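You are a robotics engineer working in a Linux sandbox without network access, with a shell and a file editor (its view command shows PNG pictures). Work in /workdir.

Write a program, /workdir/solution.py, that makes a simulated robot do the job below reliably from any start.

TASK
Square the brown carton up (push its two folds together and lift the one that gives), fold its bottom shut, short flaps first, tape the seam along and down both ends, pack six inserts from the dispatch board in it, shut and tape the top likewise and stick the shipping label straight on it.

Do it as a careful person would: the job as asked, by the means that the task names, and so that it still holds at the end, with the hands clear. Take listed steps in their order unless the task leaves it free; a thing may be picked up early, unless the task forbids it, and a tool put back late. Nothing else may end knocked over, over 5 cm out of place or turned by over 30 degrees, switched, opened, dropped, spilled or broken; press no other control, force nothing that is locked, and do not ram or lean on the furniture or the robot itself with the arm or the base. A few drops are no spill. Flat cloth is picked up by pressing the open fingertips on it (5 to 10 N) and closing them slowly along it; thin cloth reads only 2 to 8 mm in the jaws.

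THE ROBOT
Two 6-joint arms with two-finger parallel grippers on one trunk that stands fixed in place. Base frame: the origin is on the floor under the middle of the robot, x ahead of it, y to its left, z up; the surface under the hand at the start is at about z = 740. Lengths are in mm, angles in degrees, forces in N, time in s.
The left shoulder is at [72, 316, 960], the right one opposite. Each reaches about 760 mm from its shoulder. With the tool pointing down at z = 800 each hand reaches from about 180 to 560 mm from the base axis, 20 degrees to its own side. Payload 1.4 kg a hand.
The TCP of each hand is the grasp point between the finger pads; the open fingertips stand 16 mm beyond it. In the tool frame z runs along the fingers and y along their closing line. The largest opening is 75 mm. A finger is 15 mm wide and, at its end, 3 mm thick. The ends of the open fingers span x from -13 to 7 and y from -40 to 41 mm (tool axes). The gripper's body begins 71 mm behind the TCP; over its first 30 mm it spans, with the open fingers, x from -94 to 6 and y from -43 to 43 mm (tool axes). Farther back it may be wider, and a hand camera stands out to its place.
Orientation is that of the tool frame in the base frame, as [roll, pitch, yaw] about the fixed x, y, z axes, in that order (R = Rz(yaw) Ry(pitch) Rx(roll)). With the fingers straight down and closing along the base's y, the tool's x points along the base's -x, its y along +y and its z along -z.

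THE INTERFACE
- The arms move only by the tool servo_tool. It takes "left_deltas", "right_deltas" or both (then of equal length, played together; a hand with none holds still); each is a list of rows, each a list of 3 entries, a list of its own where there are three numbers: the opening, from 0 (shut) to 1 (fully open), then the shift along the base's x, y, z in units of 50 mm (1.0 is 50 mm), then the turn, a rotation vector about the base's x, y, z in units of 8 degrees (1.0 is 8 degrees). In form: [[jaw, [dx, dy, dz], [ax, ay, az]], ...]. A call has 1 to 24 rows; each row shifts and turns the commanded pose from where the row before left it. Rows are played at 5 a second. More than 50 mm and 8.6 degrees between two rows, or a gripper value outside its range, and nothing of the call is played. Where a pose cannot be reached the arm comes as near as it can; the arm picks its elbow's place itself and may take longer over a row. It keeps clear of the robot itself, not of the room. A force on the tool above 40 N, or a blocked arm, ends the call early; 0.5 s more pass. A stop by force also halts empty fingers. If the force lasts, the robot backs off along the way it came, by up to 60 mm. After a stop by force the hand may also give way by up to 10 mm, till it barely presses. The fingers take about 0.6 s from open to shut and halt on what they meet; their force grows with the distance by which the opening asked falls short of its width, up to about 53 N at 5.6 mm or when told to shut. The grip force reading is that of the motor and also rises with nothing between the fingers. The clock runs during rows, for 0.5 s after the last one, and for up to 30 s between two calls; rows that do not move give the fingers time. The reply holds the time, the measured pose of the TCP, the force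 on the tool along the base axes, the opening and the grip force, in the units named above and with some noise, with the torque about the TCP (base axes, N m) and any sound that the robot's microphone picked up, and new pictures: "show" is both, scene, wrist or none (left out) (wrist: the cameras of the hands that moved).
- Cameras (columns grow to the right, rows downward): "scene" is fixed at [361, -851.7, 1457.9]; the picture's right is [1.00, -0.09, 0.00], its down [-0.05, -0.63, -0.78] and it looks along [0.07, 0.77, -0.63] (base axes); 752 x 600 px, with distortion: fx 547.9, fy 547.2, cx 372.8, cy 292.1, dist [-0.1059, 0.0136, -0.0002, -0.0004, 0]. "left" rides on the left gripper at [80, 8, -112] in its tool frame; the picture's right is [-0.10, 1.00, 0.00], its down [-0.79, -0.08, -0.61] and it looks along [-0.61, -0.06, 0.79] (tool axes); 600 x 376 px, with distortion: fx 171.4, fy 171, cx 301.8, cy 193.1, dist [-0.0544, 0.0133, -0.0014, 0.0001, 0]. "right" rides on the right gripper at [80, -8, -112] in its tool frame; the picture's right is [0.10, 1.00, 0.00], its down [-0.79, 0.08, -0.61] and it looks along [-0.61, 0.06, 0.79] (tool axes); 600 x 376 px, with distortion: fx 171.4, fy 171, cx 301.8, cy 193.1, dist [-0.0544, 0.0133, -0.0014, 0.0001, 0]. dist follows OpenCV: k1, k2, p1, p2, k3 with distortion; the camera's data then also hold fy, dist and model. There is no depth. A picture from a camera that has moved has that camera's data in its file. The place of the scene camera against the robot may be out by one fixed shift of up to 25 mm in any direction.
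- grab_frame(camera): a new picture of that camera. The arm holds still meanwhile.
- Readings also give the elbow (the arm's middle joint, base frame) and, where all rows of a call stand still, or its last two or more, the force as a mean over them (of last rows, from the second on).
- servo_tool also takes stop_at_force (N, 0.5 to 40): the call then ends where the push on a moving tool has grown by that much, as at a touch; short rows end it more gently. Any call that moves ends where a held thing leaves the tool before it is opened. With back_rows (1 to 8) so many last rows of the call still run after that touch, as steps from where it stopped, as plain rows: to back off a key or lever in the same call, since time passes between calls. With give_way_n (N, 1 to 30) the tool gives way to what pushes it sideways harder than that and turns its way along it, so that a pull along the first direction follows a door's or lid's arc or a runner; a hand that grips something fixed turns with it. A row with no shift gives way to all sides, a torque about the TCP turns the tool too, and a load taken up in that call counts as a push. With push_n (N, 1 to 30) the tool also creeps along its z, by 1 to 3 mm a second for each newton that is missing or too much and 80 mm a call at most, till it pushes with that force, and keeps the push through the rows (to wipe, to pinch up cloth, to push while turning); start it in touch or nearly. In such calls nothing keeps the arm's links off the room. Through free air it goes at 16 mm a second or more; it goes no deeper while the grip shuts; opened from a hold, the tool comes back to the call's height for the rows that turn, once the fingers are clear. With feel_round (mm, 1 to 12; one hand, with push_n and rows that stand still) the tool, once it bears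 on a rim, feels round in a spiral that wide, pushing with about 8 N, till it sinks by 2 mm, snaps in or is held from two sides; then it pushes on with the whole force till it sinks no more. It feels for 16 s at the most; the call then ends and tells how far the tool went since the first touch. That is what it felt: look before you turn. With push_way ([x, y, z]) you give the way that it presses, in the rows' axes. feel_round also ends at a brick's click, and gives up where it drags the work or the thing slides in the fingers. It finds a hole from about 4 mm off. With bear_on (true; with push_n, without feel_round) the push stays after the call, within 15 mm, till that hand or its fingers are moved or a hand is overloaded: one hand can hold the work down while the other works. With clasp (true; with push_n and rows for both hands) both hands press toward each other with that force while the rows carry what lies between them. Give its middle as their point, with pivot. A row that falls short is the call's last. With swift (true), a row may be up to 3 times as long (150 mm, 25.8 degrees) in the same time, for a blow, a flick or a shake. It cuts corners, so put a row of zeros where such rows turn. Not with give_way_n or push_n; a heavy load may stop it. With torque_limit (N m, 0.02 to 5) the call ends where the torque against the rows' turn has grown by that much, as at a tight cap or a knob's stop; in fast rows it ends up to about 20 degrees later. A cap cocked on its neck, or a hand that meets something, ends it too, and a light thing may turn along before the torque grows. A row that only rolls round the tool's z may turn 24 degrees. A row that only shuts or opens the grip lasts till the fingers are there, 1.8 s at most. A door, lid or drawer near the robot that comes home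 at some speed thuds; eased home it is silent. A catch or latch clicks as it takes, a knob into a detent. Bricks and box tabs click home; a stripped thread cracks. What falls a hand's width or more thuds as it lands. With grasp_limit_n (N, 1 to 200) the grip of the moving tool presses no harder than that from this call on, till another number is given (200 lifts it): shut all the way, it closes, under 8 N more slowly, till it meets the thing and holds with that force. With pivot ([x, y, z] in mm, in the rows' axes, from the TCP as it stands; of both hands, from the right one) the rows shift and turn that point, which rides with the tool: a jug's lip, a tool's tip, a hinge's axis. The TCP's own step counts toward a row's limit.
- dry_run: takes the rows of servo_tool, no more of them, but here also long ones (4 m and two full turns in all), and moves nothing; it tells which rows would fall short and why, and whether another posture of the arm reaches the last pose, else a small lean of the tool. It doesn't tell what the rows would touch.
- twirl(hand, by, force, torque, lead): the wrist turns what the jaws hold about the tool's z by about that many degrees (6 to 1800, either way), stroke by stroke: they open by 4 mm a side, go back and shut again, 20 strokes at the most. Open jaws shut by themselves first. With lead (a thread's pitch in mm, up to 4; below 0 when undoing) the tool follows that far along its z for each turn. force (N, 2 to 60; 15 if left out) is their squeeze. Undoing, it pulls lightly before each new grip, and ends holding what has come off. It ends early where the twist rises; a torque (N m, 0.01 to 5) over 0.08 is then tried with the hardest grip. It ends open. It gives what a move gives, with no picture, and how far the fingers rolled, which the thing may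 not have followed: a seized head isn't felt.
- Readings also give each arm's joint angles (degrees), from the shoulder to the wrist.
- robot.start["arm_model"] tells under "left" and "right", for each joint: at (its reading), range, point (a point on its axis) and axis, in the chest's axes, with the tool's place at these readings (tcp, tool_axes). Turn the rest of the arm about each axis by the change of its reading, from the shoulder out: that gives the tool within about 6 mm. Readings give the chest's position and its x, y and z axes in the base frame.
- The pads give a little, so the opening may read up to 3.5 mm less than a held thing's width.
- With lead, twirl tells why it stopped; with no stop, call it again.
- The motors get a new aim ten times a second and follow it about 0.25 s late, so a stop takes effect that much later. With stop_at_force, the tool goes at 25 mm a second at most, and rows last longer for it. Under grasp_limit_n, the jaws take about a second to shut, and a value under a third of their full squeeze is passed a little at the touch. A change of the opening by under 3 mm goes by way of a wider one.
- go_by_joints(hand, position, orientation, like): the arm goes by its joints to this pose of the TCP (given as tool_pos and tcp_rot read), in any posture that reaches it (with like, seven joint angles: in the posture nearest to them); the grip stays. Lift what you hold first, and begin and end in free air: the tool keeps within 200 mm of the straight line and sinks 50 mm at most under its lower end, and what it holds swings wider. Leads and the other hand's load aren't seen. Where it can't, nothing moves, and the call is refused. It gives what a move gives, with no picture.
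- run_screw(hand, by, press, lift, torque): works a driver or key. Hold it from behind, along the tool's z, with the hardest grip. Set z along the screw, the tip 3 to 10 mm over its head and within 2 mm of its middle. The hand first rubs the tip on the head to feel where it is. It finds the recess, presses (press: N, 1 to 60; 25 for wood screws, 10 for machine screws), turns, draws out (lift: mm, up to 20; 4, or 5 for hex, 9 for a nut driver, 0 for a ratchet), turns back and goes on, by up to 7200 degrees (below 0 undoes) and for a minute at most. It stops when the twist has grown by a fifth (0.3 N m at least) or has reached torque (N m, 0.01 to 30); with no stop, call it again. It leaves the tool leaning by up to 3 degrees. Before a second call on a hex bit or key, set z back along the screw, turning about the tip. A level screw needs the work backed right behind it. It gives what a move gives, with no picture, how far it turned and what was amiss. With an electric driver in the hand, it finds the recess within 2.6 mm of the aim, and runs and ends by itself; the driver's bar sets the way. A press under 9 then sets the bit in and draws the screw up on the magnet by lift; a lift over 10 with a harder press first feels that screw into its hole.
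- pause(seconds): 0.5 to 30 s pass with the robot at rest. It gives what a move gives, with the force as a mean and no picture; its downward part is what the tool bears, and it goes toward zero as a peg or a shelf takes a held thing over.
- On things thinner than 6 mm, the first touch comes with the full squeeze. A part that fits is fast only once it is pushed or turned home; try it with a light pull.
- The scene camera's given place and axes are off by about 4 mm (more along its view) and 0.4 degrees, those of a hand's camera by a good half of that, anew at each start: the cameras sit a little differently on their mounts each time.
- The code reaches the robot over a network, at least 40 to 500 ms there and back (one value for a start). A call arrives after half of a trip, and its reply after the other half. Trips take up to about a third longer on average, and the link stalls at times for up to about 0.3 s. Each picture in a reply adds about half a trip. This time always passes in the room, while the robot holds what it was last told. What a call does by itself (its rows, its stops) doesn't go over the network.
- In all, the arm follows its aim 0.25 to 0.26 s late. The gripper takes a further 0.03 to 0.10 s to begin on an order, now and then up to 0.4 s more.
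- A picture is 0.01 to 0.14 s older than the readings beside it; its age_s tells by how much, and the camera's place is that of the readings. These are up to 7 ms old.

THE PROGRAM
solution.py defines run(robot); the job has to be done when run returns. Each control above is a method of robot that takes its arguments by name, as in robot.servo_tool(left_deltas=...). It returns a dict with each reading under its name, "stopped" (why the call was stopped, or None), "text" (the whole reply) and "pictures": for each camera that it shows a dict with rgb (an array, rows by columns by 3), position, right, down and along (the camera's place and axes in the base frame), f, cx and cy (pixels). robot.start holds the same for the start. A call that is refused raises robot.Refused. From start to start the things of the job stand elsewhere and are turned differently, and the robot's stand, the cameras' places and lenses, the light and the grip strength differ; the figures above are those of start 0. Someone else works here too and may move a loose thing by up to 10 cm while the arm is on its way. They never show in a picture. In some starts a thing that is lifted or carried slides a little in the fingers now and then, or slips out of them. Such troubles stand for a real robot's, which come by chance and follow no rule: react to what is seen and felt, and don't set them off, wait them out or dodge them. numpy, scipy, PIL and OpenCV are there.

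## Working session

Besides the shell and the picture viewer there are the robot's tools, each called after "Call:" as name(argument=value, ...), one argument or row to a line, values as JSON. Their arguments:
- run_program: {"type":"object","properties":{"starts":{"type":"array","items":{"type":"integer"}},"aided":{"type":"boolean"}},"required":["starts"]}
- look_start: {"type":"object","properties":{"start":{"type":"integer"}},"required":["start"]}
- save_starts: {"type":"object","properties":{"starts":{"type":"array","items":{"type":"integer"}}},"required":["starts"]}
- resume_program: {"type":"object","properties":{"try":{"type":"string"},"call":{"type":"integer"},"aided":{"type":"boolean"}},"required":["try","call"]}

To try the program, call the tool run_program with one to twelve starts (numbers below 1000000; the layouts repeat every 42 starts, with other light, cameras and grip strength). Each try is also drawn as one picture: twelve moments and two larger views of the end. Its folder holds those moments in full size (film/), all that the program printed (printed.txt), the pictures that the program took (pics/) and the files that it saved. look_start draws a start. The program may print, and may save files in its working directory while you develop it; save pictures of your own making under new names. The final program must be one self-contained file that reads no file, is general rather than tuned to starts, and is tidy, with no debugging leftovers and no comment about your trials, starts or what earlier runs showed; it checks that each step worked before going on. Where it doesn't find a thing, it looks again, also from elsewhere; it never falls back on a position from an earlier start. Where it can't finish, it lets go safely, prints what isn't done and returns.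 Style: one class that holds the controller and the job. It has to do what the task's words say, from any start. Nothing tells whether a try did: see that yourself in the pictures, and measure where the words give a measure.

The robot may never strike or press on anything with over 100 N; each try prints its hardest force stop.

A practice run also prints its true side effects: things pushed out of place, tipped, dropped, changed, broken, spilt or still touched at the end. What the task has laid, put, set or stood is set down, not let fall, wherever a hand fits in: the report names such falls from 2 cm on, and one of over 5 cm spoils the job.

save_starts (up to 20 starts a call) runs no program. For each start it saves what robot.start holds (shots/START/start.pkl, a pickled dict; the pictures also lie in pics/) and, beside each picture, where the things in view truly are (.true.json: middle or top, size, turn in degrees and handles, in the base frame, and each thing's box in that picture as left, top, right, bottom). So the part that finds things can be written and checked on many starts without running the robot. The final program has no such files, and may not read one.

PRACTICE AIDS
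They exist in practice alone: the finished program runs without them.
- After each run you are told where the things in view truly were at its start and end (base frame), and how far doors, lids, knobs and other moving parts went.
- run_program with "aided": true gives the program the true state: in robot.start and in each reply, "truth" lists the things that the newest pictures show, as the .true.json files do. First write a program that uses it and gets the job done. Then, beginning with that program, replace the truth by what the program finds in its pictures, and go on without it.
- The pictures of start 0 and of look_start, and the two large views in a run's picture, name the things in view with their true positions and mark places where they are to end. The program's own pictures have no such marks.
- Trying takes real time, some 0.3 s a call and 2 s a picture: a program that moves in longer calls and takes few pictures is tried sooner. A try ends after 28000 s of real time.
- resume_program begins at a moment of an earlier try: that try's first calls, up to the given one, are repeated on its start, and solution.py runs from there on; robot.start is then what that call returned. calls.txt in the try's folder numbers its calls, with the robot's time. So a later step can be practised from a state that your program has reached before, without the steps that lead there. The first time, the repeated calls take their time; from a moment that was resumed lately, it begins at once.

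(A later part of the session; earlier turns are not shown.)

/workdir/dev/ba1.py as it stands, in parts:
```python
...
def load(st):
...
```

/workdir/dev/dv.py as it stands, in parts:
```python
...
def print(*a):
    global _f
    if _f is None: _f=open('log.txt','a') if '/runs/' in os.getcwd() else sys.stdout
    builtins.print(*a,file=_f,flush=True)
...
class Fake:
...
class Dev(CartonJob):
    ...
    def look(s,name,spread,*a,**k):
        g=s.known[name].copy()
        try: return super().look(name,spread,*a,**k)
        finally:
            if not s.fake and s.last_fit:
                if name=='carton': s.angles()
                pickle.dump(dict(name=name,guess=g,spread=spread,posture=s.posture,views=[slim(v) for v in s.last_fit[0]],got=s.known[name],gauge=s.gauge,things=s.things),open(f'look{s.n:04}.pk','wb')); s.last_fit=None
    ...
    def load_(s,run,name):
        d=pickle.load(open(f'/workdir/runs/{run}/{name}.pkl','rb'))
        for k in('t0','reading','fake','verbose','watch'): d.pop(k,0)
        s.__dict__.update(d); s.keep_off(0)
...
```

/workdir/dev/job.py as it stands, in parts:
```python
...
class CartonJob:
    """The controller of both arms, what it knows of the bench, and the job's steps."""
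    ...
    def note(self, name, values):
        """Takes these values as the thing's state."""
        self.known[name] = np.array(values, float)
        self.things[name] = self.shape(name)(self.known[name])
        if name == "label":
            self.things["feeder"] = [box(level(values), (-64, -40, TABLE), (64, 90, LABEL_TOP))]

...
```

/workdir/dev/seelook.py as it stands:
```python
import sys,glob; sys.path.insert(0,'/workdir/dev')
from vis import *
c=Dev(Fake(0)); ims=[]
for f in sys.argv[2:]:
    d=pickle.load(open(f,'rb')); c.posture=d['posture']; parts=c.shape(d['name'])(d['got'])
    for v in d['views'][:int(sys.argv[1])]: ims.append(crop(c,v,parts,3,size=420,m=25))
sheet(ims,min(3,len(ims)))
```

```bash
cd /workdir; cat dev/src/50_square.py dev/src/55_fold.py
```

```text
    # ---------------------------------------------------------------- squaring up

    def look_at_carton(self, skew=5, flaps=(3, 3, 3, 3), place=30):
        return self.look("carton", np.r_[place, place, place / 3, skew, flaps, np.zeros(4)])

    def expect(self, place=None, skew=None, flaps=None):
        """Notes what a step should have made of the carton."""
        values = self.known["carton"].copy()
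        for where, new in ((slice(0, 3), place), (3, skew), (slice(4, 8), flaps)):
            if new is not None:
                values[where] = new
        self.note("carton", values)

    def gap(self, places, length, width):
        """Distance from the other things of a rectangle on the table, for rows of x, y and yaw."""
        rim = outline(np.array([length / 2, width / 2, 1]))[0]
        rim = rim[rim[:, 2] > 0][::2] * [1, 1, 0]
        points = put(level(places)[..., None, :, :], np.vstack([rim + 745 * Z, rim + 780 * Z]))
        return np.min([box_distance(points, part).min(-1) for name, parts in self.things.items()
                       if name not in ("table", "table edge", "robot", "carton") for part in parts], 0)

    def on_table(self, places):
        """How far places lie beyond the table's near edge."""
        return put(inverse(level(self.known["table edge"])), np.asarray(places) * [1, 1, 0])[..., 0]

    def slide(self, place):
        """Slides the flat carton with two fingertips pressed on it."""
        path, ways = level(np.linspace(self.known["carton"][:3], place, 7)), {}
        for hand in HANDS:
            def way(along, lean, pitch):
                return placed(sideways(hand, lean, pitch), HEEL, put(
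                    path[np.r_[0, 0:7, 6]], stack(hand * along, 0, TABLE + 12 + np.r_[45, np.zeros(7), 45])))
            ways[hand] = way(*self.choose("slide the carton", lambda *o: self.rating(
                hand, way(*o), 0, ignore=("table", "carton")), (115, 80), (25, 40, 10), (85, 70, 55, 40, 28)))
        self.approach(ways)
        self.move({h: ways[h][1] for h in HANDS}, step=12)
        self.track({h: ways[h][np.r_[1:8, 7, 7]] for h in HANDS}, dict.fromkeys(HANDS, level(np.zeros((9, 3)))),
                   -4 * Z, 7, free=(1, 1, 0))
        self.move({h: ways[h][7:] for h in HANDS})
        self.expect(place)

    def shove(self):
        """Brings the flat carton to where its folds are easy to get at. Tells whether it had to."""
        start = self.known["carton"][:3]
        places = start + self.random.uniform(-1, 1, (900, 3)) ** 3 * [110, 90, 25]
        places[:450, 2] += 90 - start[2]
        places[0] = start
        gaps = self.gap(places, 414, 274)
        worth = (np.minimum(gaps / 22, 1) - abs(places[:, 2] - 90) / 50 - abs(places[:, 1] + 40) / 700
                 - np.maximum(abs(places[:, 0] - 420) - 30, 0) / 200
                 - np.maximum(125 - self.on_table(places), 0) / 40)
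        for i in np.argsort(-worth):
            if worth[i] < worth[0] + 0.25:
                return False
            path = np.linspace(start, places[i], 7)
            if self.gap(path, 414, 274).min() > min(gaps[0] - 1, 8):
                break
        print("   shove", start, path[-1], gaps[0], gaps[i])  # DEBUG
        self.slide(path[-1])
        return True

    def floor_frame(self):
        """The frame on the floor under the middle of the wall that the lying carton rests on."""
        return level(self.known["carton"]) @ shift(85 * cos(self.known["carton"][3]))

    @staticmethod
    def fingers_at(hand, floor, along, across, height, lean, pitch, jaw=0):
        """Fingers that lean out along the lying carton, the outer one's end at this place."""
        tool = floor @ turn(X, pitch) @ aligned(stack(-hand * sin(lean), 0, -cos(lean)), Y)
        return placed(tool, TIP + stack(0, 37.5 * hand * jaw, 0),
                      put(floor, stack(along, across, height + 10 * abs(sin(pitch)))))

    def lift_fold(self, attempt):
        """Pushes the folds together, lifts the right one until the walls are past square, and lets it back.

        The left fingertip bears on the table, so that it does not run away with the carton if the right one slips.
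        """
        floor, flat = self.floor_frame(), self.known["carton"][3] < 12
        rest = FLAT if flat else self.known["carton"][3]
        inward, slide, pitches = floor[:3, 0], 105 * (rest < 20), (0, -10, -20, -30, -40, 10)
        skews = np.maximum(rest, [0, 0, 0, 8 + 3 * (attempt % 2), 16, 28, 40, 52, 65, 78, 90, 103, 116])
        push = np.interp(skews, (12, 16, 28, 52, 78), (21 + min(attempt, 3), 14, 7, 5, 3.5))[:, None]
        stay = -np.minimum(push, 7 + push / 4) * inward - (1 + push / 2) * Z
        push = push * inward + np.interp(skews, (52, 90), (0.6, -3))[:, None] * Z

        def stop(out, across, lean, pitch):
            step = np.arange(7)
            return self.fingers_at(LEFT, floor, 123 + out * (step < 2) - slide * (step > 3) + 40 * (step > 5), across,
                                   TABLE + np.array([70, 1, 0, 10, 10, 2, 40]), np.where(step < 5, lean, 55), pitch)

        def lift(out, across, lean, pitch):
            step = np.arange(len(skews))
            return self.fingers_at(RIGHT, floor, -123 - 170 * cos(skews) - out * (step < 2), across,
                                   TABLE - np.interp(skews, (28, 90), (6, 14)) + 170 * sin(skews) + 70 * (step == 0),
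                                   lean + (15 - lean) * np.interp(skews, (16, 52), (0, 1)), pitch)

        clear = {"jaw": 0, "ignore": ("table", "carton")}
        left = stop(*self.choose("stop the fold", lambda *o: self.rating(LEFT, stop(*o), **clear),
                                 (14, 9), (0, 15, -15, 30, -30), (26, 18), pitches))
        right = lift(*self.choose("lift the fold", lambda *o: self.rating(RIGHT, lift(*o), **clear),
                                  (14, 9), (0, 15, -15, 30, -30), (-15, -8, 0), pitches))

        def press(held, steps):
            self.move({LEFT: left[[held] * len(steps)], RIGHT: right[steps]}, {LEFT: stay[steps], RIGHT: push[steps]}, step=8)

        def span():
            return np.linalg.norm(put(self.tool(LEFT), TIP) - put(self.tool(RIGHT), TIP))

        self.approach({LEFT: left, RIGHT: right})
        self.move({LEFT: left[1], RIGHT: right[1]}, step=12)
        self.move({LEFT: left[[2, 2]], RIGHT: right[[2, 2]]},
                  {h: np.outer((0, -6 * h), inward) - np.outer((1, 1.5), Z) for h in HANDS}, step=4)
        wide = span()
        self.move({LEFT: left[2], RIGHT: right[3]}, {LEFT: -7 * Z - 6 * inward, RIGHT: 0.6 * Z + 6 * inward}, step=8)
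        self.rivals = [("lying", np.r_[put(floor, (-85 * cos(skew), 0, 0))[:2], self.known["carton"][2], skew, np.zeros(8)])
                       for skew in (28, 55, 15, 42, 70)]
        print("   span", round(wide), round(span()))  # DEBUG
        if not flat or wide - span() < 16:
            press(2, [3])
            press(2, [4, 5, 6])
        print("   span", round(wide), round(span()))  # DEBUG
        if flat and not (11 < wide - span() < 48 and self.tool(RIGHT)[2, 3] > TABLE + 75):
            self.move({LEFT: left[[2, 2, 1, 0]], RIGHT: right[[4, 2, 1, 0]]},
                      {h: np.outer((3, 2, 0, 0), -h * inward) for h in HANDS}, step=12)
            return
        press(2, [7, 8, 9, 10])
        self.move({LEFT: left[3]}, {LEFT: -3.5 * inward}, step=10, rest=False)
        right = eased(RIGHT, pose(place=-slide * inward) @ right)
        self.move({LEFT: left[4], RIGHT: right[10]}, {LEFT: -4 * inward, RIGHT: 2.5 * inward - Z}, step=10)
        press(5, [10, 11, 12])
        self.move({RIGHT: [*right[10:6:-1], eased(RIGHT, pose(place=30 * (Z - inward)) @ right[7])],
                   LEFT: left[[5, 5, 5, 5, 6]]}, {h: np.outer((2, 1, 0, 0, 0), -h * inward) for h in HANDS}, step=14)
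        self.expect(np.r_[put(floor, (85 * cos(125) - slide * 0.75, 0, 0))[:2], self.known["carton"][2]], 55)

    def overbend(self):
        """Takes the upper right edge between the open fingers and leans the carton far over to the left.

        The left hand stops the lower edge until the pressure from above keeps it from sliding.
        """
        floor, rest = self.floor_frame(), self.known["carton"][3]
        inward, pitches = floor[:3, 0], (0, -10, -20, -30, -40, 10)
        skews = np.r_[rest, rest, np.linspace(rest, 110, 5), 124, 138, 124, 110, 96, 96]
        out, up = np.array([[28, 28] + 10 * [0] + [25], [55, 5] + 9 * [0] + [5, 55]])
        push = (np.outer([0, 0, 1.5, 3, 3, 3, 1.5, 1, 1, 0.5, 0, 0, 0], inward)
                - np.outer([0, 0, 0, 1, 2, 4, 8, 8, 9, 6, 3, 0, 0], Z))

        def stop(lean, across, pitch):
            return self.fingers_at(LEFT, floor, 123 + np.array([25, 20, 0, 30, 75]), across,
                                   TABLE + np.array([50, 4, 1, 25, 90]), lean - np.array([0, 0, 0, 0, 15]), pitch)

        def astride(across, pitch):
            along = -123 - out - 170 * cos(skews) - 25 * np.tan(np.radians(np.maximum(skews, 60) - 90))
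            return self.fingers_at(RIGHT, floor, along, across, TABLE - 21 + up + 170 * sin(skews), 30, pitch, 0.66)

        left = stop(*self.choose("stop the edge", lambda *o: self.rating(LEFT, stop(*o), 0, ignore=("table", "carton")),
                                 (55, 48, 40), (0, 15, -15, 30, -30), pitches))
        right = astride(*self.choose("bend the carton", lambda *o: self.rating(RIGHT, astride(*o), 0.66, ignore=("carton",)),
                                     (0, 15, -15, 30), pitches))
        self.approach({LEFT: left, RIGHT: right}, {RIGHT: 0.66})
        self.move({LEFT: left[1:3], RIGHT: right[1:3]}, {LEFT: np.outer((0, -1), Z), RIGHT: push[1:3]}, step=10)
        self.move({LEFT: left[[2] * 4], RIGHT: right[3:7]}, {LEFT: -2 * Z - 3 * inward, RIGHT: push[3:7]}, step=8)
        self.move({LEFT: left[2:]}, step=20)
        self.move({RIGHT: right[7:9]}, {RIGHT: push[7:9]}, step=8)
        self.call("pause", seconds=4)
        self.move({RIGHT: right[9:]}, {RIGHT: push[9:]}, step=14)
        self.expect(np.r_[floor[:2, 3], self.known["carton"][2]], 88)

    def square_up(self):
        shoves = lifts = 0
        for _ in range(12):
            self.look_at_carton(skew=35 if self.known["carton"][3] > 12 else 7 * bool(self.rivals), flaps=np.zeros(4), place=45)
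            skew = self.known["carton"][3]
            if skew > 84:
                return
            if skew > 40:
                self.overbend()
            elif skew < 12 and shoves < 2 and self.shove():
                shoves += 1
            else:
                self.lift_fold(lifts + self.failures)
                shoves, lifts = 1, lifts + 1
        raise RuntimeError("the carton does not stay square")

    # ---------------------------------------------------------------- moving the carton, folding its flaps

    def free_place(self, x, y, yaw):
        """The place nearest to this one where the standing carton is on the table and clear of the other things."""
        shifts = self.random.uniform(-1, 1, (600, 3)) ** 3 * [130, 130, 0]
        places = shifts + [x, y, yaw]
        lack = (np.maximum(25 - self.gap(places, 250, 180), 0)
                + np.maximum(97 + 20 * abs(cos(yaw)) - self.on_table(places), 0))
        return places[np.argmin(np.linalg.norm(shifts, axis=1) + 5 * lack)]

    def tumble(self, posture, place, flaps):
        """Clasps the carton between two fingertips and sets it down at the place in this posture.

        Held on the near side of its balance point it swings over as it is lifted; held above, it stays as it is.
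        """
        square, half = (90, 122) if self.posture == "lying" else (180, 87)
        before, after, over = self.known["carton"], np.r_[place, 90, flaps], posture != self.posture
        hold = (0, 0, 30) if not over else (-60, 0, 2) if posture == "on end" else (-33, 0, -1)
        start = pose(place=balance(self.things["carton"])) @ turn(Z, before[2] - square) @ shift(*hold)
        end = pose(place=balance(carton_parts(after, posture))) @ turn(Z, after[2] - square)
        corners = put(inverse(start), np.vstack([put(frame, sizes * list(itertools.product((-1, 1), repeat=3)))
                                                 for frame, sizes in self.things["carton"]]))
        share = np.array([0, 0, 0, 0, 0.2, 0.4, 0.6, 0.8, 1, 1, 1, 1])
        clear = np.array([0, 0, 0, 35, 35, 35, 35, 35, 35, 15, -8, 0]) * (1 if over else 0.1)
        out = half + np.r_[30, np.zeros(10), 35]
        path = blend(start, end, share) @ shift(-0.6 * share * np.maximum(clear, 0))
        path[:, 2, 3] = TABLE + clear - rotate(turn(Y, 90 * over * share)[:, None], corners)[..., 2].min(1)
        ways, choices = {}, (((55, 62, 45, 35), (42, 30, 54, 18), (60, 45)) if over else
                             ((45, 55, 35, 25, 15), (70, 85, 55, 40), (0,)))
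        for hand in HANDS:
            def way(lean, pitch, sweep, roll):
                return placed(path @ sideways(hand, lean, pitch + sweep * share) @ turn(Z, hand * roll),
                              TIP + np.multiply.outer(cos(roll), HEEL - TIP), put(path, np.outer(hand * out, Y)))

            ways[hand] = way(*self.choose("clasp the carton", lambda *o: self.touching(hand, way(*o), 0, 1),
                                          *choices, (0, 30, -30, -60, 60, -90)))
        self.approach(ways)
        self.rivals = [(self.posture, before), (posture, after)]
        if posture == "on end":
            self.rivals.insert(0, ("upright", after + 80 * np.eye(12)[0]))
        squeeze = np.array([0] + 9 * [5] + [0])[:, None] * path[1:, :3, 1]
        for rows, step in ((slice(0, 2), 6), (slice(2, 8), 12), (slice(8, 11), 9)):
            self.move({h: ways[h][1:][rows] for h in HANDS},
                      {h: (0.7 * Z * (clear[1:, None] > 0) - h * squeeze)[rows] for h in HANDS}, step=step)
        self.posture = posture
        self.note("carton", after)

    def at_flap(self, flap, angles, reach, tool, point=HEEL, off=0, along=0):
        """Poses of the shut fingers on a flap's outer face, so far from its crease; and the flap's axes.

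        The tool's turn is given as if the flap's crease ran along x.
        """
        values = self.known["carton"] + np.multiply.outer(angles - self.known["carton"][4 + flap], np.eye(12)[4 + flap])
        frame = carton_parts(values, self.posture)[4 + flap][0]
        tool = turn(Z, self.known["carton"][2] - (90 if flap % 2 else 180)) @ tool
        return placed(tool, point, put(frame, stack(along, 2 + off, reach - FLAP / 2))), frame

    def fold_short_flaps(self, furthest):
        """Presses both short flaps in at once, far enough for them to stay down."""
        flap = {LEFT: 1, RIGHT: 3}

        def way(hand, pitch, off=0):
            angles = np.r_[np.linspace(min(self.known["carton"][4 + flap[hand]], 50), furthest, 11), furthest]
            lean = np.interp(angles, (0, 40, 90, 120, 140, 160), (50, 42, 38, 33, 24, 11))
            return self.at_flap(flap[hand], angles, 66, sideways(hand, lean, pitch),
                                HEEL + np.outer(np.interp(angles, (60, 120), (0, 1)), TOE - HEEL), off)

        pitch = {h: self.choose("fold a short flap", lambda p: self.rating(h, way(h, p)[0], 0, ignore=("carton",)),
                                (88, 78, 68, 58, 98))[0] for h in HANDS}
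        self.approach({h: way(h, pitch[h], 30)[0] for h in HANDS})
        self.move({h: way(h, pitch[h])[0][0] for h in HANDS}, step=12, rest=False)
        self.track(*({h: way(h, pitch[h])[i] for h in HANDS} for i in (0, 1)), -2 * Y, 9)
        self.move({h: way(h, pitch[h])[0][[9, 8, 7, 6, 4, 2, 1]] for h in HANDS}, step=15)
        self.expect(flaps=self.known["carton"][4:8] * [1, 0, 1, 0] + [0, 85, 0, 85])

    def drag(self, place):
        """Pinches a long flap, a standing one if possible, and slides the carton round by it."""
        places = level(np.linspace(self.known["carton"][:3], place, 7))
        path = places[np.r_[0, 0:7, 6]] @ inverse(places[0])
        reach = FLAP / 2 + np.array([35, -20, -17, -17, -17, -17, -17, -17, 35])

        def way(flap, along, tilt, about):
            flaps = np.array([frame for frame, _ in self.things["carton"][4:8]])
            return path @ flaps[flap.astype(int)] @ shift(along, 0, reach) @ turn(Y, 180 + tilt) @ turn(Z, about)

        flaps = [flap for flap in (0, 2) if self.known["carton"][4 + flap] < self.known["carton"][6 - flap] + 20]
        found = {h: self.best(lambda *o: self.touching(h, way(*o), 0.7, 1),
                              flaps, (0, 35, -35, 70, -70), (0, 20, -20, 38, -38, 50, -50), (0, 180))
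                 for h in HANDS if not self.load[h]}
        hand = max(found, key=lambda h: found[h][0])
        print("   choose drag", hand, found[hand][1], round(found[hand][0], 2))  # DEBUG
        poses = way(*found[hand][1])
        self.approach({hand: poses}, {hand: 0.7})
        self.move({hand: poses[1]}, step=15)
        self.grip(hand, 0)
        if self.opening(hand) < 1:
            self.grip(hand, 0.7)
            return self.move({hand: poses[0]})
        self.track({hand: poses[np.r_[2:8, 7]]}, {hand: places}, 0 * Z, 5, free=(1, 1, 0))
        self.move({hand: poses[7]})
        self.grip(hand, 0.7)
        self.move({hand: poses[8]})
        self.expect(place)
        if place[2] > 225:
            values = self.known["carton"]
            self.note("carton", np.r_[values[:4] - [0, 0, 180, 0], np.roll(values[4:].reshape(2, 4), 2, 1).ravel()])

    def fold_long_flap(self, hand):
        """Folds the long flap on a hand's side down once, so that it leans inward. The other hand steadies the carton."""
        flap, hands = 1 + hand, HANDS if hand == LEFT else (RIGHT,)
        if hand == RIGHT:
            self.hold_flap()
        angles = np.linspace(min(self.known["carton"][4 + flap], 30), 99, 9)

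        def way(h, pitch, lean, off=0):
            if h == hand:
                return self.at_flap(flap, angles, 64, sideways(h, lean - angles / 13, pitch), off=off)
            return self.at_flap(0, 0 * angles, -18, sideways(h, lean, pitch), off=off)

        grip = {h: self.choose("fold a long flap", lambda *o: self.rating(h, way(h, *o)[0], 0, ignore=("carton",)),
                               (58, 45, 70, 32, 82), (55, 45, 35)) for h in hands}
        self.approach({h: way(h, *grip[h], 25)[0][:1] for h in hands})
        self.move({h: way(h, *grip[h])[0][0] for h in hands}, step=10, rest=False)
        self.track(*({h: way(h, *grip[h])[i] for h in hands} for i in (0, 1)), -1.5 * Y, 7)
        self.move({h: way(h, *grip[h], 22)[0][[7, 5, 2]] for h in hands}, step=18)
        if hand == RIGHT:
            self.let_flap_go()
        self.expect(flaps=np.where(np.arange(4) == flap, 45, self.known["carton"][4:8]))

    def fold_over_short_flaps(self):
        """The right hand lies across both short flaps, which would jam a long one. The left turns the far one in by its corner."""
        values, near = self.known["carton"], self.things["carton"][4]
        carton, angles = carton_frame(values, self.posture), np.r_[values[6], np.linspace(values[6], 54, 6), 67, 80, 60]
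        flaps, half = carton_parts(values + np.outer(angles - values[6], np.eye(12)[6]), self.posture)[6]

        def pinch(tilt, along, about):
            return (flaps @ shift(-along, 0, FLAP / 2 - 18) @ turn(Y, 180 - tilt) @ turn(Z, about)
                    @ shift(z=np.r_[-50, np.zeros(8), -55]))

        def bridge(across, yaw, roll):
            tool = carton @ turn(Z, yaw) @ aligned((cos(48), 0, -sin(48)), Z) @ turn(Z, roll)
            return eased(RIGHT, placed(tool, HEEL, put(carton, stack([25, 55, 55], across, [155, 85, 39]))))

        def rating(hand, ways, *parts):
            return np.minimum(self.rating(hand, ways, 0.1, ignore=("carton",)),
                              self.room(hand, solve(hand, ways), 0, parts=parts).min(-1) / 20 + 0.5)

        left = pinch(*self.choose("turn a long flap", lambda *o: rating(LEFT, pinch(*o), near),
                                  (60, 70, 50, 78), (98, 88), (180, 0)))
        right = bridge(*self.choose("hold the short flaps", lambda *o: rating(RIGHT, bridge(*o), near, *zip(flaps[3:7], 4 * [half])),
                                    (45, 55, 35, 25), (8, 16, 0, -8), (0, 10, -10, 20, -20)))
        self.approach({LEFT: left, RIGHT: right}, {LEFT: 0.6})
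        self.move({LEFT: left[1]}, step=15)
        self.grip(LEFT, 0)
        if self.opening(LEFT) > 1:
            self.move({LEFT: left[[1, 1]], RIGHT: right[1:]}, {h: np.outer((0, -3), Z) for h in HANDS}, step=12)
            self.move({LEFT: left[2:7]}, {LEFT: -3 * Z}, step=14)
            self.move({RIGHT: right[1::-1]}, step=15)
            self.move({LEFT: left[7:9]}, {LEFT: -2 * Z}, step=14)
            self.call("pause", seconds=3)
            self.expect(flaps=(values[4], 86, 45, 86))
            left = left[:7:-1]
        self.grip(LEFT, 0.3)
        self.move({LEFT: left[0]}, step=15)

    def bring(self, place, within):
        """Moves the carton until it is seen at the place."""
        for attempt in range(5):
            miss = self.known["carton"][:3] - place
            if max(abs(miss[0]), abs(miss[1]) / 1.5, 3 * abs(wrap(miss[2], 180))) < within + 4 * max(attempt - 1, 0):
                return
            goal = np.r_[place[:2], self.known["carton"][2] - wrap(miss[2] - 20, 180) - 20]
            if self.posture == "on end" or self.known["carton"][[4, 6]].min() > 85:
                self.tumble(self.posture, goal, self.known["carton"][4:])
                self.look_at_carton(flaps=np.zeros(4))
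            else:
                self.drag(goal)
                self.look_at_carton(flaps=np.full(4, 10))
        raise RuntimeError("the carton does not come to its place")

    def fold_shut(self):
        """Folds the short flaps in, and the long ones over them at the place for taping."""
        self.look_at_carton(flaps=np.full(4, 45))
        for attempt in range(4):
            if self.known["carton"][[5, 7]].min() > 65 - 4 * attempt:
                break
            self.bring(self.free_place(425, -22, 90), 25)
            self.fold_short_flaps(160 if self.posture == "on flaps" else 138)
            self.look_at_carton(flaps=(5, 45, 5, 45))
        else:
            raise RuntimeError("the short flaps do not stay down")
        for attempt in range(6):
            right, left = self.known["carton"][[4, 6]] > 30
            if not (right or left) and (attempt or self.posture == "upright"):
                self.bring(self.free_place(435, -25, 90), 22)
                self.fold_over_short_flaps()
            else:
                self.bring(self.taping_place(), 16)
                if right and left:
                    return
                self.fold_long_flap(RIGHT if left else LEFT)
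            self.look_at_carton(flaps=(45, 14, 45, 14))
        raise RuntimeError("the long flaps do not stay folded")
```

```bash
cd /workdir; cat dev/src/58_pick.py dev/src/60_tape.py
```

```text
    # ---------------------------------------------------------------- picking up and putting down

    def pick(self, hand, name, height, grasp, jaw, widths, retreat=(0, 0, 70)):
        """Takes a thing by a grasp in its own frame, after a last look from close by. Tells whether it has it."""
        before = self.known[name]
        above = eased(hand, level(before, height) @ shift(*retreat) @ grasp)
        self.approach({hand: np.array([above, level(before, height) @ grasp])}, {hand: jaw})
        values = self.look(name, (15, 15, 6), (hand,), [self.picture(hand)])
        if np.linalg.norm(values[:2] - before[:2]) > 12 or not self.jaw[hand]:
            return False
        tool = level(values, height) @ grasp
        self.move({hand: [blend(above, tool, 0.5), tool]}, step=12)
        self.settle(hand, within=2)
        self.grip(hand, 0)
        if widths[0] < self.opening(hand) < widths[1]:
            del self.things[name]
            self.taken[hand] = name
            return True
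        self.grip(hand, jaw)
        self.move({hand: above})
        return False

    def carry(self, hand, frame, weight, centre, balls, point):
        """Notes what the hand holds: its frame in the tool's, and its weight, balls and working point."""
        self.held[hand], self.point[hand] = frame, put(frame, point)
        self.load[hand] = weight, put(frame, centre), np.column_stack([put(frame, balls[:, :3]), balls[:, 3]])

    def release(self, hand, jaw):
        """Lets the held thing sink onto what is under it, and opens the hand."""
        self.load[hand], self.point[hand] = None, TIP
        self.move({hand: self.wanted(hand)})
        self.grip(hand, jaw)

    def lose(self, hand):
        """Notes a thing that has slipped out of the hand as lying under it."""
        name, frame = self.taken[hand], self.tool(hand) @ self.held[hand]
        self.load[hand], self.point[hand] = None, TIP
        if name in INSERTS and (abs(put(inverse(level(self.known["carton"])), frame[:3, 3])[:2]) < (120, 85)).all():
            self.packed.append(name)
        else:
            self.note(name, np.r_[frame[:2, 3], heading(frame[:3, 0])])

    @staticmethod
    def gun_grasp(tilt, about):
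        return shift(-58, -18.5, -1) @ turn(Y, 180 - tilt) @ turn(Z, about)

    def take_gun(self, about, *places):
        """Grips the gun's handle so that it can be laid at these places: with about 180 the camera faces its roll."""
        for _ in range(4):
            frames = level(np.array([self.known["gun"], *places]), GUN_HEIGHT)
            grasp = self.gun_grasp(*self.choose("take the tape gun", lambda *o: self.rating(
                RIGHT, frames @ self.gun_grasp(*o), 0.7, 2, ("gun", "table", "taping board")),
                (10, 3, 17) if about else (20, 10, 30, 0), (about,)))
            if self.pick(RIGHT, "gun", GUN_HEIGHT, grasp, 0.7, (16, 26)):
                self.carry(RIGHT, inverse(grasp), GUN_WEIGHT, GUN_BALANCE, GUN_BALLS, ROLLER)
                if about:
                    self.check_gun((12, 8, 0))
                return self.move({RIGHT: [self.wanted(RIGHT), shift(z=100) @ self.wanted(RIGHT)]}, step=15)
        raise RuntimeError("the tape gun cannot be taken")

    def check_gun(self, spread=(14, 2, 20)):
        """Sees how far the gun has slid along the tool's x and z, and turned about its y."""
        view = self.picture(RIGHT)
        grip = view["pose"] @ inverse(self.mount[RIGHT])

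        def slid(values):
            return shift(values[..., 0], 0, values[..., 1]) @ turn(Y, values[..., 2]) @ self.held[RIGHT]

        def rings(values):
            return [(grip @ slid(values) @ shift(36, 8, 24), np.array([radius, radius, 0.1])) for radius in (55, 38)]

        values, found = self.fit(rings, [view], np.zeros(3), spread)
        print("   in hand", values, round(found, 2), put(slid(values), ROLLER) - self.point[RIGHT])  # DEBUG
        if found > 0.3:
            self.carry(RIGHT, slid(values), GUN_WEIGHT, GUN_BALANCE, GUN_BALLS, ROLLER)

    def lay_gun(self, place):
        tool = level(place, GUN_HEIGHT) @ inverse(self.held[RIGHT])
        self.approach({RIGHT: np.array([shift(z=75) @ tool, tool])})
        if self.point[RIGHT][0] > 0:
            self.check_gun()
            tool = level(place, GUN_HEIGHT) @ inverse(self.held[RIGHT])
        self.move({RIGHT: [shift(z=25) @ tool, shift(z=7) @ tool]}, step=8)
        self.release(RIGHT, 0.7)
        self.move({RIGHT: shift(z=75) @ tool})
        self.note("gun", place)

    def gun_rest(self):
        """Where the gun can lie across its board, clear of label and carton, for the hand to take it from either side."""
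        board, yaws = self.known["taping board"], np.array([0, -15, 15, -30])
        along = np.interp(board[1], (-365, -315), (28, 75))
        rests = level(board, GUN_HEIGHT) @ shift(along, -88) @ turn(Z, yaws) @ shift(-36, -8)
        worth = np.min([self.rating(RIGHT, rests[:, None] @ self.gun_grasp(*grasp), 0.7, 2,
                                    ("gun", "table", "taping board", "carton")) for grasp in ((20, 0), (10, 180))], 0)
        best = np.argmax(worth - abs(yaws) / 300)
        return np.r_[rests[best, :2, 3], board[2] + yaws[best]]

    def shift_gun(self, place):
        """Lays the gun at this place, unless it is there."""
        for _ in range(4):
            if (abs(wrap(self.known["gun"] - place)) < (20, 20, 12)).all():
                return
            self.take_gun(0, place)
            self.lay_gun(place)
            self.look("gun", (25, 25, 10), (RIGHT,))
        raise RuntimeError("the tape gun does not come to its place")

    # ---------------------------------------------------------------- taping

    @staticmethod
    def gun_on(carton, along, up, slope, across=0):
        """Poses of the gun with its roller at these places of the carton and its handle rising by slope."""
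        gun = carton @ aligned(Y, stack(-cos(slope), 0, -sin(slope)))
        return placed(gun, ROLLER, put(carton, stack(along, across, up)))

    def rolling(self, *arguments):
        return self.gun_on(*arguments) @ inverse(self.held[RIGHT])

    def taping_place(self):
        """Where the carton should stand for the gun to go round it, with some room for error."""
        along, up, slope = np.transpose([(-160, 75, 85), (-155, 10, 92), (-150, 55, 90), (-50, 110, 66), (115, 75, 45),
                                         (150, 10, 40), (160, 110, 50)])
        aside = np.interp(self.known["taping board"][1], (-345, -305), (0, 25))

        def rating(x, y, yaw):
            y = y + 6 * (yaw - 155) + aside
            place = np.c_[x, y, yaw]
            guns = self.gun_on(carton_frame(stack(x + 12 * np.sign(-along), y, yaw, 90), self.posture), along, up, slope)
            balls = put(guns[..., None, :, :], GUN_BALLS[:, :3])
            room = np.min([box_distance(balls, self.things[name][0]) - GUN_BALLS[:, 3] + spare
                           for name, spare in (("robot", 25), ("leaflet", 0))], (0, 2, 3))
            return np.min([self.rating(RIGHT, guns @ self.gun_grasp(10, 180), 0.3, ignore=("carton", "gun")), room / 15,
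                           self.gap(place, 250, 180) / 20, self.on_table(place) / 20 - 5], 0)

        x, y, yaw = self.choose("tape the carton", rating, (430, 415, 445, 400, 460, 475, 490), (-30, -10, -60), (155, 145, 163))
        return np.array([x, y + 6 * (yaw - 155) + aside, yaw])

    def hold_flap(self):
        """The left hand folds the left long flap down and bears on it, which also keeps the carton in place."""
        for _ in range(3):
            values = np.tile(self.known["carton"], (4, 1))
            values[:, 6] = np.interp(range(4), (1, 3), (min(values[0, 6], 90), 90))
            carton, flap = carton_frame(values[0], self.posture), carton_parts(values, self.posture)[6][0]
            gun = solve(RIGHT, self.gun_on(carton, np.linspace(-110, 110, 9), ON_TOP, np.linspace(76, 46, 9))
                        @ self.gun_grasp(10, 180))

            def way(along, slope, about):
                tool = carton @ turn(Z, about) @ aligned(stack(0, cos(slope), -sin(slope)), Z)
                return placed(tool, HEEL, put(flap, stack(-along, 2, -7)) + np.outer((45, 0, 0, 0), Z))

            poses = way(*self.choose("hold the flap", lambda *o: np.minimum(
                self.rating(LEFT, way(*o), 0, ignore=("carton",)),
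                self.apart(RIGHT, gun, solve(LEFT, way(*o))[:, 3:]).min(-1) / 11),
                (35, 10, 60, -15), (46, 42, 50), (12, 0, 25, -12)))
            self.approach({LEFT: poses})
            self.look("carton", (12, 12, 4, 3, 12, 3, 12, 3, 0, 0, 0, 0), (LEFT,), [self.picture(LEFT)])
            if np.linalg.norm(self.known["carton"][:2] - values[0, :2]) < 8 and np.allclose(self.wanted(LEFT), poses[0], atol=1):
                self.move({LEFT: poses[1:]}, {LEFT: np.outer((0, -7, -13), Z)}, step=8)
                return self.expect(flaps=np.maximum(self.known["carton"][4:8], (0, 88, 90, 88)))
        raise RuntimeError("the carton is not where the hand would hold it")

    def let_flap_go(self):
        self.move({LEFT: [self.wanted(LEFT), shift(z=60) @ self.wanted(LEFT)]})
        self.expect(flaps=np.where(np.arange(4) == 2, max(self.known["carton"][4], 52), self.known["carton"][4:8]))

    def roll(self, carton, press, *places):
        """Rolls the roller along these places, pressing with this force in the carton's axes. Counts the tape's rips."""
        poses, rips = self.rolling(carton, *places), self.rips
        self.move({RIGHT: poses[0]}, step=8, rest=False)
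        self.track({RIGHT: poses}, {RIGHT: np.broadcast_to(carton, poses.shape)}, press, 7, free=press == 0)
        self.move({RIGHT: poses[-1]}, rest=False)
        return self.rips - rips

    def hover(self, carton, *places):
        """Leads the roller through the air."""
        self.move({RIGHT: eased(RIGHT, self.rolling(carton, *np.array(places, float).T), self.point[RIGHT])}, step=15)
        self.settle(RIGHT, within=3.5)
        self.check_gun()

    def tack(self, carton, harder):
        """Folds the right long flap down with the roller and fixes both flaps with a short piece of tape."""
        angles = np.linspace(min(self.known["carton"][4], 70), 90, 4)
        across, up = 85 - 77 * sin(angles) + 14 * cos(angles), 51 + 77 * cos(angles) + 14 * sin(angles)
        self.travel(RIGHT, self.rolling(carton, -55, up[0] + 25, 66, across[0] + 10))
        self.hover(carton, (-50, up[0] + 8, 70, across[0]))
        self.move({RIGHT: self.rolling(carton, -50, up, 70, across)}, {RIGHT: np.outer((0, -1, -3, -5), Z)},
                  step=8, rest=False)
        self.roll(carton, -(10 + harder) * Z, np.linspace(-50, 30, 5), ON_TOP, 70, np.array([6, 3, 2, 2, 2]))
        self.hover(carton, (40, ON_TOP + 25, 70), (-100, ON_TOP + 25, 75), (-160, ON_TOP + 10, 85))

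    def strip(self, carton, harder, wanted):
        """Lays the wanted parts of a strip up the far wall, along the seam and down the near wall."""
        rips = np.zeros(3)
        self.travel(RIGHT, eased(RIGHT, self.rolling(carton, -160, ON_TOP + 10, 85), self.point[RIGHT]))
        if wanted[0]:
            self.hover(carton, (-155, 10, 92), (-ON_WALL - 10, 10, 92))
            rips[0] = self.roll(carton, (6 + harder) * X, -ON_WALL, np.array([10, 10, 21, 32]), 92)
        self.hover(carton, (-ON_WALL - 10, 55, 90), (-130, ON_TOP + 12, 82), (-110, ON_TOP + 8, 76))
        if wanted[1]:
            along = np.r_[-110, np.linspace(-110, 110, 9)]
            rips[1] = self.roll(carton, -(9 + harder) * Z, along, ON_TOP, 61 - along * 15 / 110)
        self.hover(carton, (115, ON_TOP + 10, 45), (ON_WALL + 10, ON_TOP, 42), (ON_WALL + 10, 34, 40))
        if wanted[2]:
            rips[2] = self.roll(carton, -(6 + harder) * X, ON_WALL, np.array([34, 34, 22, 10]), 40)
        self.hover(carton, (ON_WALL + 15, 20, 42), (ON_WALL + 25, 90, 48))
        return rips

    def taped(self, carton):
        """For places along the seam, whether the holding hand's camera sees tape there.

        The tape is redder than the card. Where glare pales it, it still hides the seam's dark line.
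        """
        view = self.picture(LEFT)
        points = put(carton, stack(np.arange(-108, 109, 8)[:, None], np.r_[-12:13, 45:61], 53))
        colours = np.log(self.sample(view["rgb"], self.pixels(view, points)) + 8.0)
        redness, seam = colours[..., 0] - colours[..., 1], colours[:, :25, 0]
        red = np.median(redness[:, :25], 1) > np.median(redness[:, 25:]) + 0.045
        print("   red", "".join("#" if r else "." for r in red), (10 * np.ptp(seam, axis=1)).round().astype(int))  # DEBUG
        return red | (red.mean() > 0.5) & (np.ptp(seam, axis=1) < 0.2)

    def tape(self):
        """Tacks the long flaps down and tapes the seam and both ends, going over what is missing again."""
        if not self.load[RIGHT]:
            self.shift_gun(self.gun_rest())
            self.take_gun(180)
        self.hold_flap()
        rips = np.zeros(3)
        for attempt, aside in enumerate((0, 0, -9, 9, 0)):
            self.glance(LEFT, "carton", (8, 8, 3, 2, 0 if rips.any() else 25, 0, 0, 0, 0, 0, 0, 0))
            carton = carton_frame(self.known["carton"], self.posture)
            if self.taped(carton).sum() < 3:
                self.tack(carton @ shift(0, aside), min(attempt, 2))
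            seam = self.taped(carton)
            if seam.sum() < 3:
                continue
            self.expect(flaps=np.full(4, 90))
            wanted = [rips[0] < 2, not seam.all(), rips[2] < 2]
            rips += self.strip(carton @ shift(0, aside), min(attempt, 2), wanted)
            print("   rips", rips)  # DEBUG
            if min(rips[::2]) >= 2 - (attempt > 1) and self.taped(carton).all():
                break
        else:
            raise RuntimeError("the tape does not stick all along the seam")
        self.let_flap_go()
        self.park(LEFT)
        self.lay_gun(self.gun_rest())
```

```bash
cd /workdir; cat dev/src/70_pack.py dev/src/80_label.py; cat dev/sm dev/lg
```

```text
    # ---------------------------------------------------------------- turning over and packing

    def stand_up(self):
        for _ in range(4):
            self.look_at_carton()
            if self.posture != "lying":
                return
            self.tumble("on flaps", self.free_place(410, -40, 90), np.zeros(8))
        raise RuntimeError("the carton does not stand")

    def turn_over(self):
        """Two quarter turns bring the carton from its open flaps onto its taped bottom."""
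        for _ in range(5):
            self.look_at_carton(flaps=np.full(4, 8))
            place = self.free_place(430, -20, 180)
            if self.posture == "on flaps":
                self.tumble("on end", place, np.r_[np.zeros(4), np.full(4, 90)])
            elif self.posture == "on end":
                self.bring(place, 60)
                self.tumble("upright", self.free_place(400, 10, 180), self.known["carton"][4:])
            else:
                return
        raise RuntimeError("the carton does not turn over")

    @staticmethod
    def insert_grasp(end, lean, offset):
        return turn(Z, 90 + end) @ shift(offset, 0, 26) @ turn(Y, 180 - lean)

    def lowering(self, along, across, end, lean, offset, roll):
        """Poses of the hand that lead an insert down between the standing flaps to a place on the floor."""
        height = np.array([200, 160, 125, 90, 55, 22, 5])
        place = shift(along - 12 * np.sign(along) * (height > 30), across * np.where(height > 80, 0.6, 1), height - 46)
        return eased(LEFT, carton_frame(self.known["carton"], self.posture) @ place @ turn(X, roll * np.sign(across))
                     @ turn(Z, 90 - end) @ self.insert_grasp(end, lean, offset))

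    def take_insert(self, along, across):
        """Takes the farthest of the inserts that are handy for this place on the carton's floor."""
        def rating(name):
            def rate(end, lean, offset, roll):
                taking = eased(LEFT, shift(z=np.array([40, 0])) @ level(self.known[name], self.footing(name))
                               @ self.insert_grasp(end, lean, offset), np.zeros(3))
                return np.minimum(self.rating(LEFT, self.lowering(along, across, end, lean, offset, roll), 0.64, 2, ("table",)),
                                  self.rating(LEFT, taking, 0.9, 2, (name, "table", "dispatch board")) + 0.1)
            return self.best(rate, (0, 180), *(((30, 37, 23), (-12, 0)) if along else ((8, 0, 16, 25, 33), (12, 22, 0))), (6, 0))

        found = {name: rating(name) for name in INSERTS if name not in self.packed}
        name = max(found, key=lambda name: min(found[name][0], 0.4) + np.hypot(*self.known[name][:2] - (60, 300)) / 2000)
        worth, self.insert_hold = found[name]
        print("   choose pack", along, across, name, self.insert_hold, round(worth, 2))  # DEBUG
        if worth < -0.3:
            raise RuntimeError("there is no reach or room to pack an insert")
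        frame, grasp = level(self.known[name], self.footing(name)), self.insert_grasp(*self.insert_hold[:3])
        if self.pick(LEFT, name, frame[2, 3], inverse(frame) @ eased(LEFT, frame @ grasp, np.zeros(3)), 0.92, (42, 52)):
            self.carry(LEFT, inverse(grasp), INSERT_WEIGHT, 17 * Z, INSERT_BALLS, np.zeros(3))
            self.move({LEFT: eased(LEFT, shift(z=70) @ self.wanted(LEFT))}, step=18)

    def lay_insert(self, along, across):
        """Sets the held insert down on the carton's floor, a little further along if something is in its way."""
        self.approach({LEFT: self.lowering(along, across, *self.insert_hold)})
        self.look("carton", (12, 12, 4, 2, 6, 6, 6, 6, 0, 0, 0, 0), (RIGHT,), [self.picture(LEFT)])
        for nudge in (0, 7, -7, 13, -13):
            poses = self.lowering(along + nudge, across, *self.insert_hold)
            self.move({LEFT: poses[4 * bool(nudge):5]}, step=16)
            self.settle(LEFT, within=2)
            self.move({LEFT: poses[5]}, step=8)
            if self.error(LEFT)[2] > -7:
                break
        self.move({LEFT: poses[6]}, step=8)
        self.release(LEFT, 0.78)
        self.packed.append(self.taken[LEFT])
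        self.move({LEFT: poses[::-1]}, step=20)

    def pack(self):
        """Fills the end that is farther from the left hand, turns the carton, and fills the other end and the middle."""
        self.look_at_carton(flaps=np.full(4, 8))
        places = list(itertools.product((-85, -85, 0), (-32, 30)))
        for _ in range(22):
            count = len(self.packed)
            if count == len(places):
                return
            if self.load[LEFT]:
                self.lay_insert(*places[count])
            elif count == 2 and self.known["carton"][2] > 135:
                self.drag(self.free_place(405, -5, 270))
                self.look_at_carton(flaps=np.full(4, 8))
            else:
                self.bring(self.free_place(*((400, 10, 180) if count < 2 else (405, -5, 90))), 35)
                self.take_insert(*places[count])
        raise RuntimeError("the inserts cannot be taken")

    # ---------------------------------------------------------------- labelling

    @staticmethod
    def label_grasp(pitch, yaw, along, up):
        """Fingers that shut across the label, bend it down by pitch and point askew by yaw, with their end at this place."""
        return placed(turn(X, -pitch) @ turn(Z, yaw) @ aligned(Y, -X), TIP, stack(0, along, up))

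    def label_place(self, side):
        return carton_frame(self.known["carton"], self.posture) @ shift(0, 40 * side, 53) @ turn(Z, -90)

    def whiteness(self, view):
        """How pale the label's place on the feeder is in a picture, from 0 to 1."""
        points = put(level(self.known["label"], LABEL_TOP), stack(np.arange(-30, 31, 5)[:, None], np.arange(-20, 51, 5), 0))
        return np.percentile(self.sample(view["rgb"], self.pixels(view, points)).min(-1), 60) / 255

    def laying(self, yaw, side, first, last):
        """Poses of the hand that lays the label down, free end first, and then leaves it."""
        share = np.array([0, 0, 0.2, 0.4, 0.6, 0.8, 1, 1, 1])
        chord = first + 12 - (5 + first) * share
        back, up = np.array([[0, 0, 0, 0, 0, 0, 0, 35, 45], [35, 0, 0, 0, 0, 0, 0, 25, 70]])
        return self.label_place(side) @ self.label_grasp(
            first + (last - first) * share, yaw, 57 - 98 * cos(chord) - back, 98 * sin(chord) + up)

    def take_label(self):
        """Pinches the end of the label that stands out of the feeder and peels it off."""
        def taking(yaw, pitch):
            return level(self.known["label"], LABEL_TOP) @ self.label_grasp(
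                pitch, yaw, -41 - np.array([45, 26, 0, 25, 35]), np.array([42, 18, 0, 18, 90]))

        self.look_at_carton(skew=2, flaps=np.zeros(4), place=15)
        self.bring(self.free_place(455, -30, 122), 36)
        for lift in (0, 4, -4, 0):
            yaw, pitch, *rest = self.choose("take and lay the label", lambda yaw, pitch, *o: np.minimum(
                self.rating(RIGHT, taking(yaw, pitch), 0.4, 4, ("label",)),
                self.rating(RIGHT, self.laying(yaw, *o), 0.1, 8, ("label",))),
                (-42, -32, -52, -20), (38, 32, 45), (1, -1), (40, 32, 47), (45, 52, 38))
            before = taking(yaw, pitch)
            self.approach({RIGHT: before[:3]}, {RIGHT: 0.55})
            view = self.picture(RIGHT)
            self.look("label", (10, 10, 4), (RIGHT,), [view])
            poses, pale = shift(z=lift) @ taking(yaw, pitch), self.whiteness(view)
            if np.linalg.norm(twist(before[0], poses[0])[0][:2]) > 12 or not self.jaw[RIGHT]:
                continue
            self.move({RIGHT: poses[1]}, step=10)
            self.settle(RIGHT, within=1.5)
            self.move({RIGHT: poses[2]}, step=8)
            self.grip(RIGHT, 0)
            self.move({RIGHT: poses[3:]}, step=8)
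            if self.whiteness(self.picture(RIGHT)) < 0.7 * pale:
                del self.things["label"]
                self.label_hold = yaw, *rest
                sheet = put(inverse(self.label_grasp(0, yaw, -41, 0)), [(x, y, -y / 5 - 8) for x in (-20, 20) for y in (0, 40)])
                self.load[RIGHT] = 0, TIP, np.column_stack([sheet, np.full(4, 25)])
                return
        raise RuntimeError("the label does not come off its feeder")

    def stick_label(self):
        """Lays the label on a long flap. The left hand pins it while the right lets go, and presses it on all along."""
        def pressing(slope, about):
            place = self.label_place(self.label_hold[1])
            along = np.r_[20, np.repeat([20, 36, 51, 5, -10, -24, -38, -51], 3)]
            tool = place @ turn(Z, about) @ aligned(stack(0, -cos(slope), -sin(slope)), Y)
            return eased(LEFT, placed(tool, TOE, put(place, stack(0, along, np.r_[45, np.tile([12, 0, 12], 8)]))), TOE)

        if self.load[RIGHT]:
            self.approach({RIGHT: self.laying(*self.label_hold)})
            self.look("carton", np.r_[10, 10, 4, np.zeros(9)], (LEFT,), [self.picture(RIGHT)])
            self.move({RIGHT: self.laying(*self.label_hold)[:7]}, step=7)
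            self.load[RIGHT] = 0, TIP, np.zeros((0, 4))
        left = pressing(*self.choose("press the label", lambda *o: np.minimum(
            self.rating(LEFT, pressing(*o), 0, 8, ("carton",)),
            self.apart(RIGHT, self.goal[RIGHT], solve(LEFT, pressing(*o))[:, :3]).min(-1) / 20),
            (75, 65, 85), (0, 20, -20, 40, -40)))
        self.travel(LEFT, left[0], 0)
        self.settle(LEFT)
        for row in range(2, len(left), 3):
            self.move({LEFT: left[[row - 1, row, row]]}, {LEFT: np.outer((0, 0, -7), Z)}, step=12)
            if self.load[RIGHT]:
                self.load[RIGHT] = None
                self.grip(RIGHT, 0.2)
                self.move({RIGHT: self.laying(*self.label_hold)[7:]}, step=8)
                self.park(RIGHT)
            self.move({LEFT: left[row:row + 2]}, step=12, rest=False)
        self.move({LEFT: left[0]})

    def check_label(self):
        views = [self.face(hand, balance(self.things["carton"]), 330) for hand in HANDS]
        self.look("carton", np.r_[15, 15, 5, np.zeros(9)], views=views)
        carton, top = self.known["carton"], self.label_place(0)[2, 3]
        values, found = self.fit(block(114, 76, top, top + 1), views, carton[:3], (60, 60, 20))
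        print("   label", put(inverse(level(carton)), np.r_[values[:2], 0]), values[2] - carton[2], round(found, 2))  # DEBUG
        if found < SURE or abs(values[2] - carton[2]) > 8:
            raise RuntimeError("the label is not seen to lie straight on the carton")
cd /workdir/runs; n=$(ls -d */ | tail -1 | cut -c1-3); for d in ${1:-$n}_start*; do echo "# $d: $(grep -c '^Done' $d/log.txt) done; t=$(grep checkpoint $d/log.txt | awk '{printf "%d ", $7}') real $(grep checkpoint $d/log.txt | tail -1 | awk '{print $9}')"; grep -E '^(FAIL|Not done|[A-Za-z]*Error)|label \[|rips|! .*(thud|stop|force|reach|left the|crack|slid)' $d/log.txt | grep -v "look label" | sed 's/  */ /g' | cut -c1-${2:-190} | uniq | head -${3:-12}; done
cd /workdir/runs; n=$(ls -d */ | tail -1 | cut -c1-3); for d in ${2:-$n}_start${3:-*}; do echo "# $d"; tail -3 $d/printed.txt | cut -c1-200; sed 's/  */ /g; s/\[ /[/g; s/ \]/]/g; s/\. / /g; s/\.\]/]/g; s/ F\[[^]]*\]//g' $d/log.txt | grep -Ev "! ..stops so far[^']*'.$" | grep -Ev '^ *(File|self\.|~|\^|super|raise|return)' | awk -v J=${J:-1} '{ if (J && $1=="true") printf " =%s", substr($0,6); else printf "\n%s", $0 }' | grep -E "${G:-.}" | cut -c1-${1:-200}; done
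```

```bash
cd /workdir; cat > /tmp/t1.py <<'E'
import sys,glob; sys.path.insert(0,'/workdir/dev')
from dv import *
c=Dev(Fake(0)); c.load_('060_start45','s06')
fs=sorted(glob.glob('runs/060_start45/look*.pk'))
done=set()
for f in fs:
    d=pickle.load(open(f,'rb'))
    key=(d['name'][:6],d['posture'])
    if key in done: continue
    done.add(key)
    c.things=dict(d['things']); c.posture=d['posture']; c.fake=False
    g=np.array(d['got']); g[:2]+=(60,-50); c.note(d['name'],g); c.rivals=[]
    c.face=lambda *a: d['views'][0]
    t=time.time()
    try: v=CartonJob.look(c,d['name'],d['spread'],views=d['views']); print(f,d['name'],d['posture'],v[:4]-d['got'][:4],round(time.time()-t,1))
    except RuntimeError as e: print(f,d['name'],e,round(time.time()-t,1))
E
python3 /tmp/t1.py 2>&1 | grep -v "look "
```

```text
runs/060_start45/look0059.pk carton lying [ 0.1  0.  -0.1  0. ] 1.5
runs/060_start45/look0147.pk carton on flaps [ 0.8  1.3  0.4 -1.5] 2.5
runs/060_start45/look0277.pk gun on flaps [ 0.1  0.  -0. ] 0.4
runs/060_start45/look0395.pk carton on end [-0.6 -0.8 -0.8 -0. ] 1.6
runs/060_start45/look0408.pk carton upright [-1.   0.4 -0.5  0.7] 1.5
runs/060_start45/look0412.pk insert 6 upright [ 50.6 -59.6   4.3] 0.4
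runs/060_start45/look0584.pk gun upright [-0.  0.  0.] 0.4
```

```bash
cd /workdir; python3 /tmp/t1.py 2>&1 | grep -B1 -A1 "insert"; python3 dev/seelook.py 1 runs/060_start45/look0412.pk; python3 -c "
import pickle,numpy as np
d=pickle.load(open('runs/060_start45/look0412.pk','rb'))
print(d['got'],d['guess'],d['spread'],len(d['views']))
for k,v in d['things'].items():
    if 'insert' in k: print(k,v[0][0][:3,3].round(), np.degrees(np.arctan2(v[0][0][1,0],v[0][0][0,0])).round())
"
```

```text
runs/060_start45/look0408.pk carton upright [-1.   0.4 -0.5  0.7] 1.5
   look insert 6 [549.3 405.8 -57.4] 0.34
   look wide insert 6 upright [680.4 471.8 -11.4] 0.31
   look insert 6 [549.3 405.9 -57.2] 0.4
runs/060_start45/look0412.pk insert 6 upright [ 50.6 -59.6   4.3] 0.4
   look gun [ 420.4 -395.5  -98.1] 0.07
[498.70647107 465.48190147 -61.47618718] [537.86776397 400.51412577 -57.43006414] (15, 15, 6) 1
insert 1 [325. 364. 765.] -57.0
insert 2 [411. 417. 765.] -56.0
insert 3 [496. 469. 765.] -60.0
insert 4 [368. 295. 765.] -60.0
insert 5 [453. 348. 765.] -58.0
insert 6 [499. 465. 765.] -61.0Traceback (most recent call last):
  File "/workdir/dev/seelook.py", line 5, in <module>
    d=pickle.load(open(f,'rb')); c.posture=d['posture']; parts=c.shape(d['name'])(d['got'])
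                                                               ~~~~~~~^^^^^^^^^^^
  File "/workdir/dev/job.py", line 899, in shape
    low = self.footing(name)
  File "/workdir/dev/job.py", line 905, in footing
    place = np.r_[self.known.get(insert, self.known["dispatch board"])[:2], TABLE + 4]
                                         ~~~~~~~~~~^^^^^^^^^^^^^^^^^^
KeyError: 'dispatch board'
```

```bash
cd /workdir; bash dev/whole; python3 dev/names.py solution.py | grep undefined
```

```text
undefined attrs set()
```

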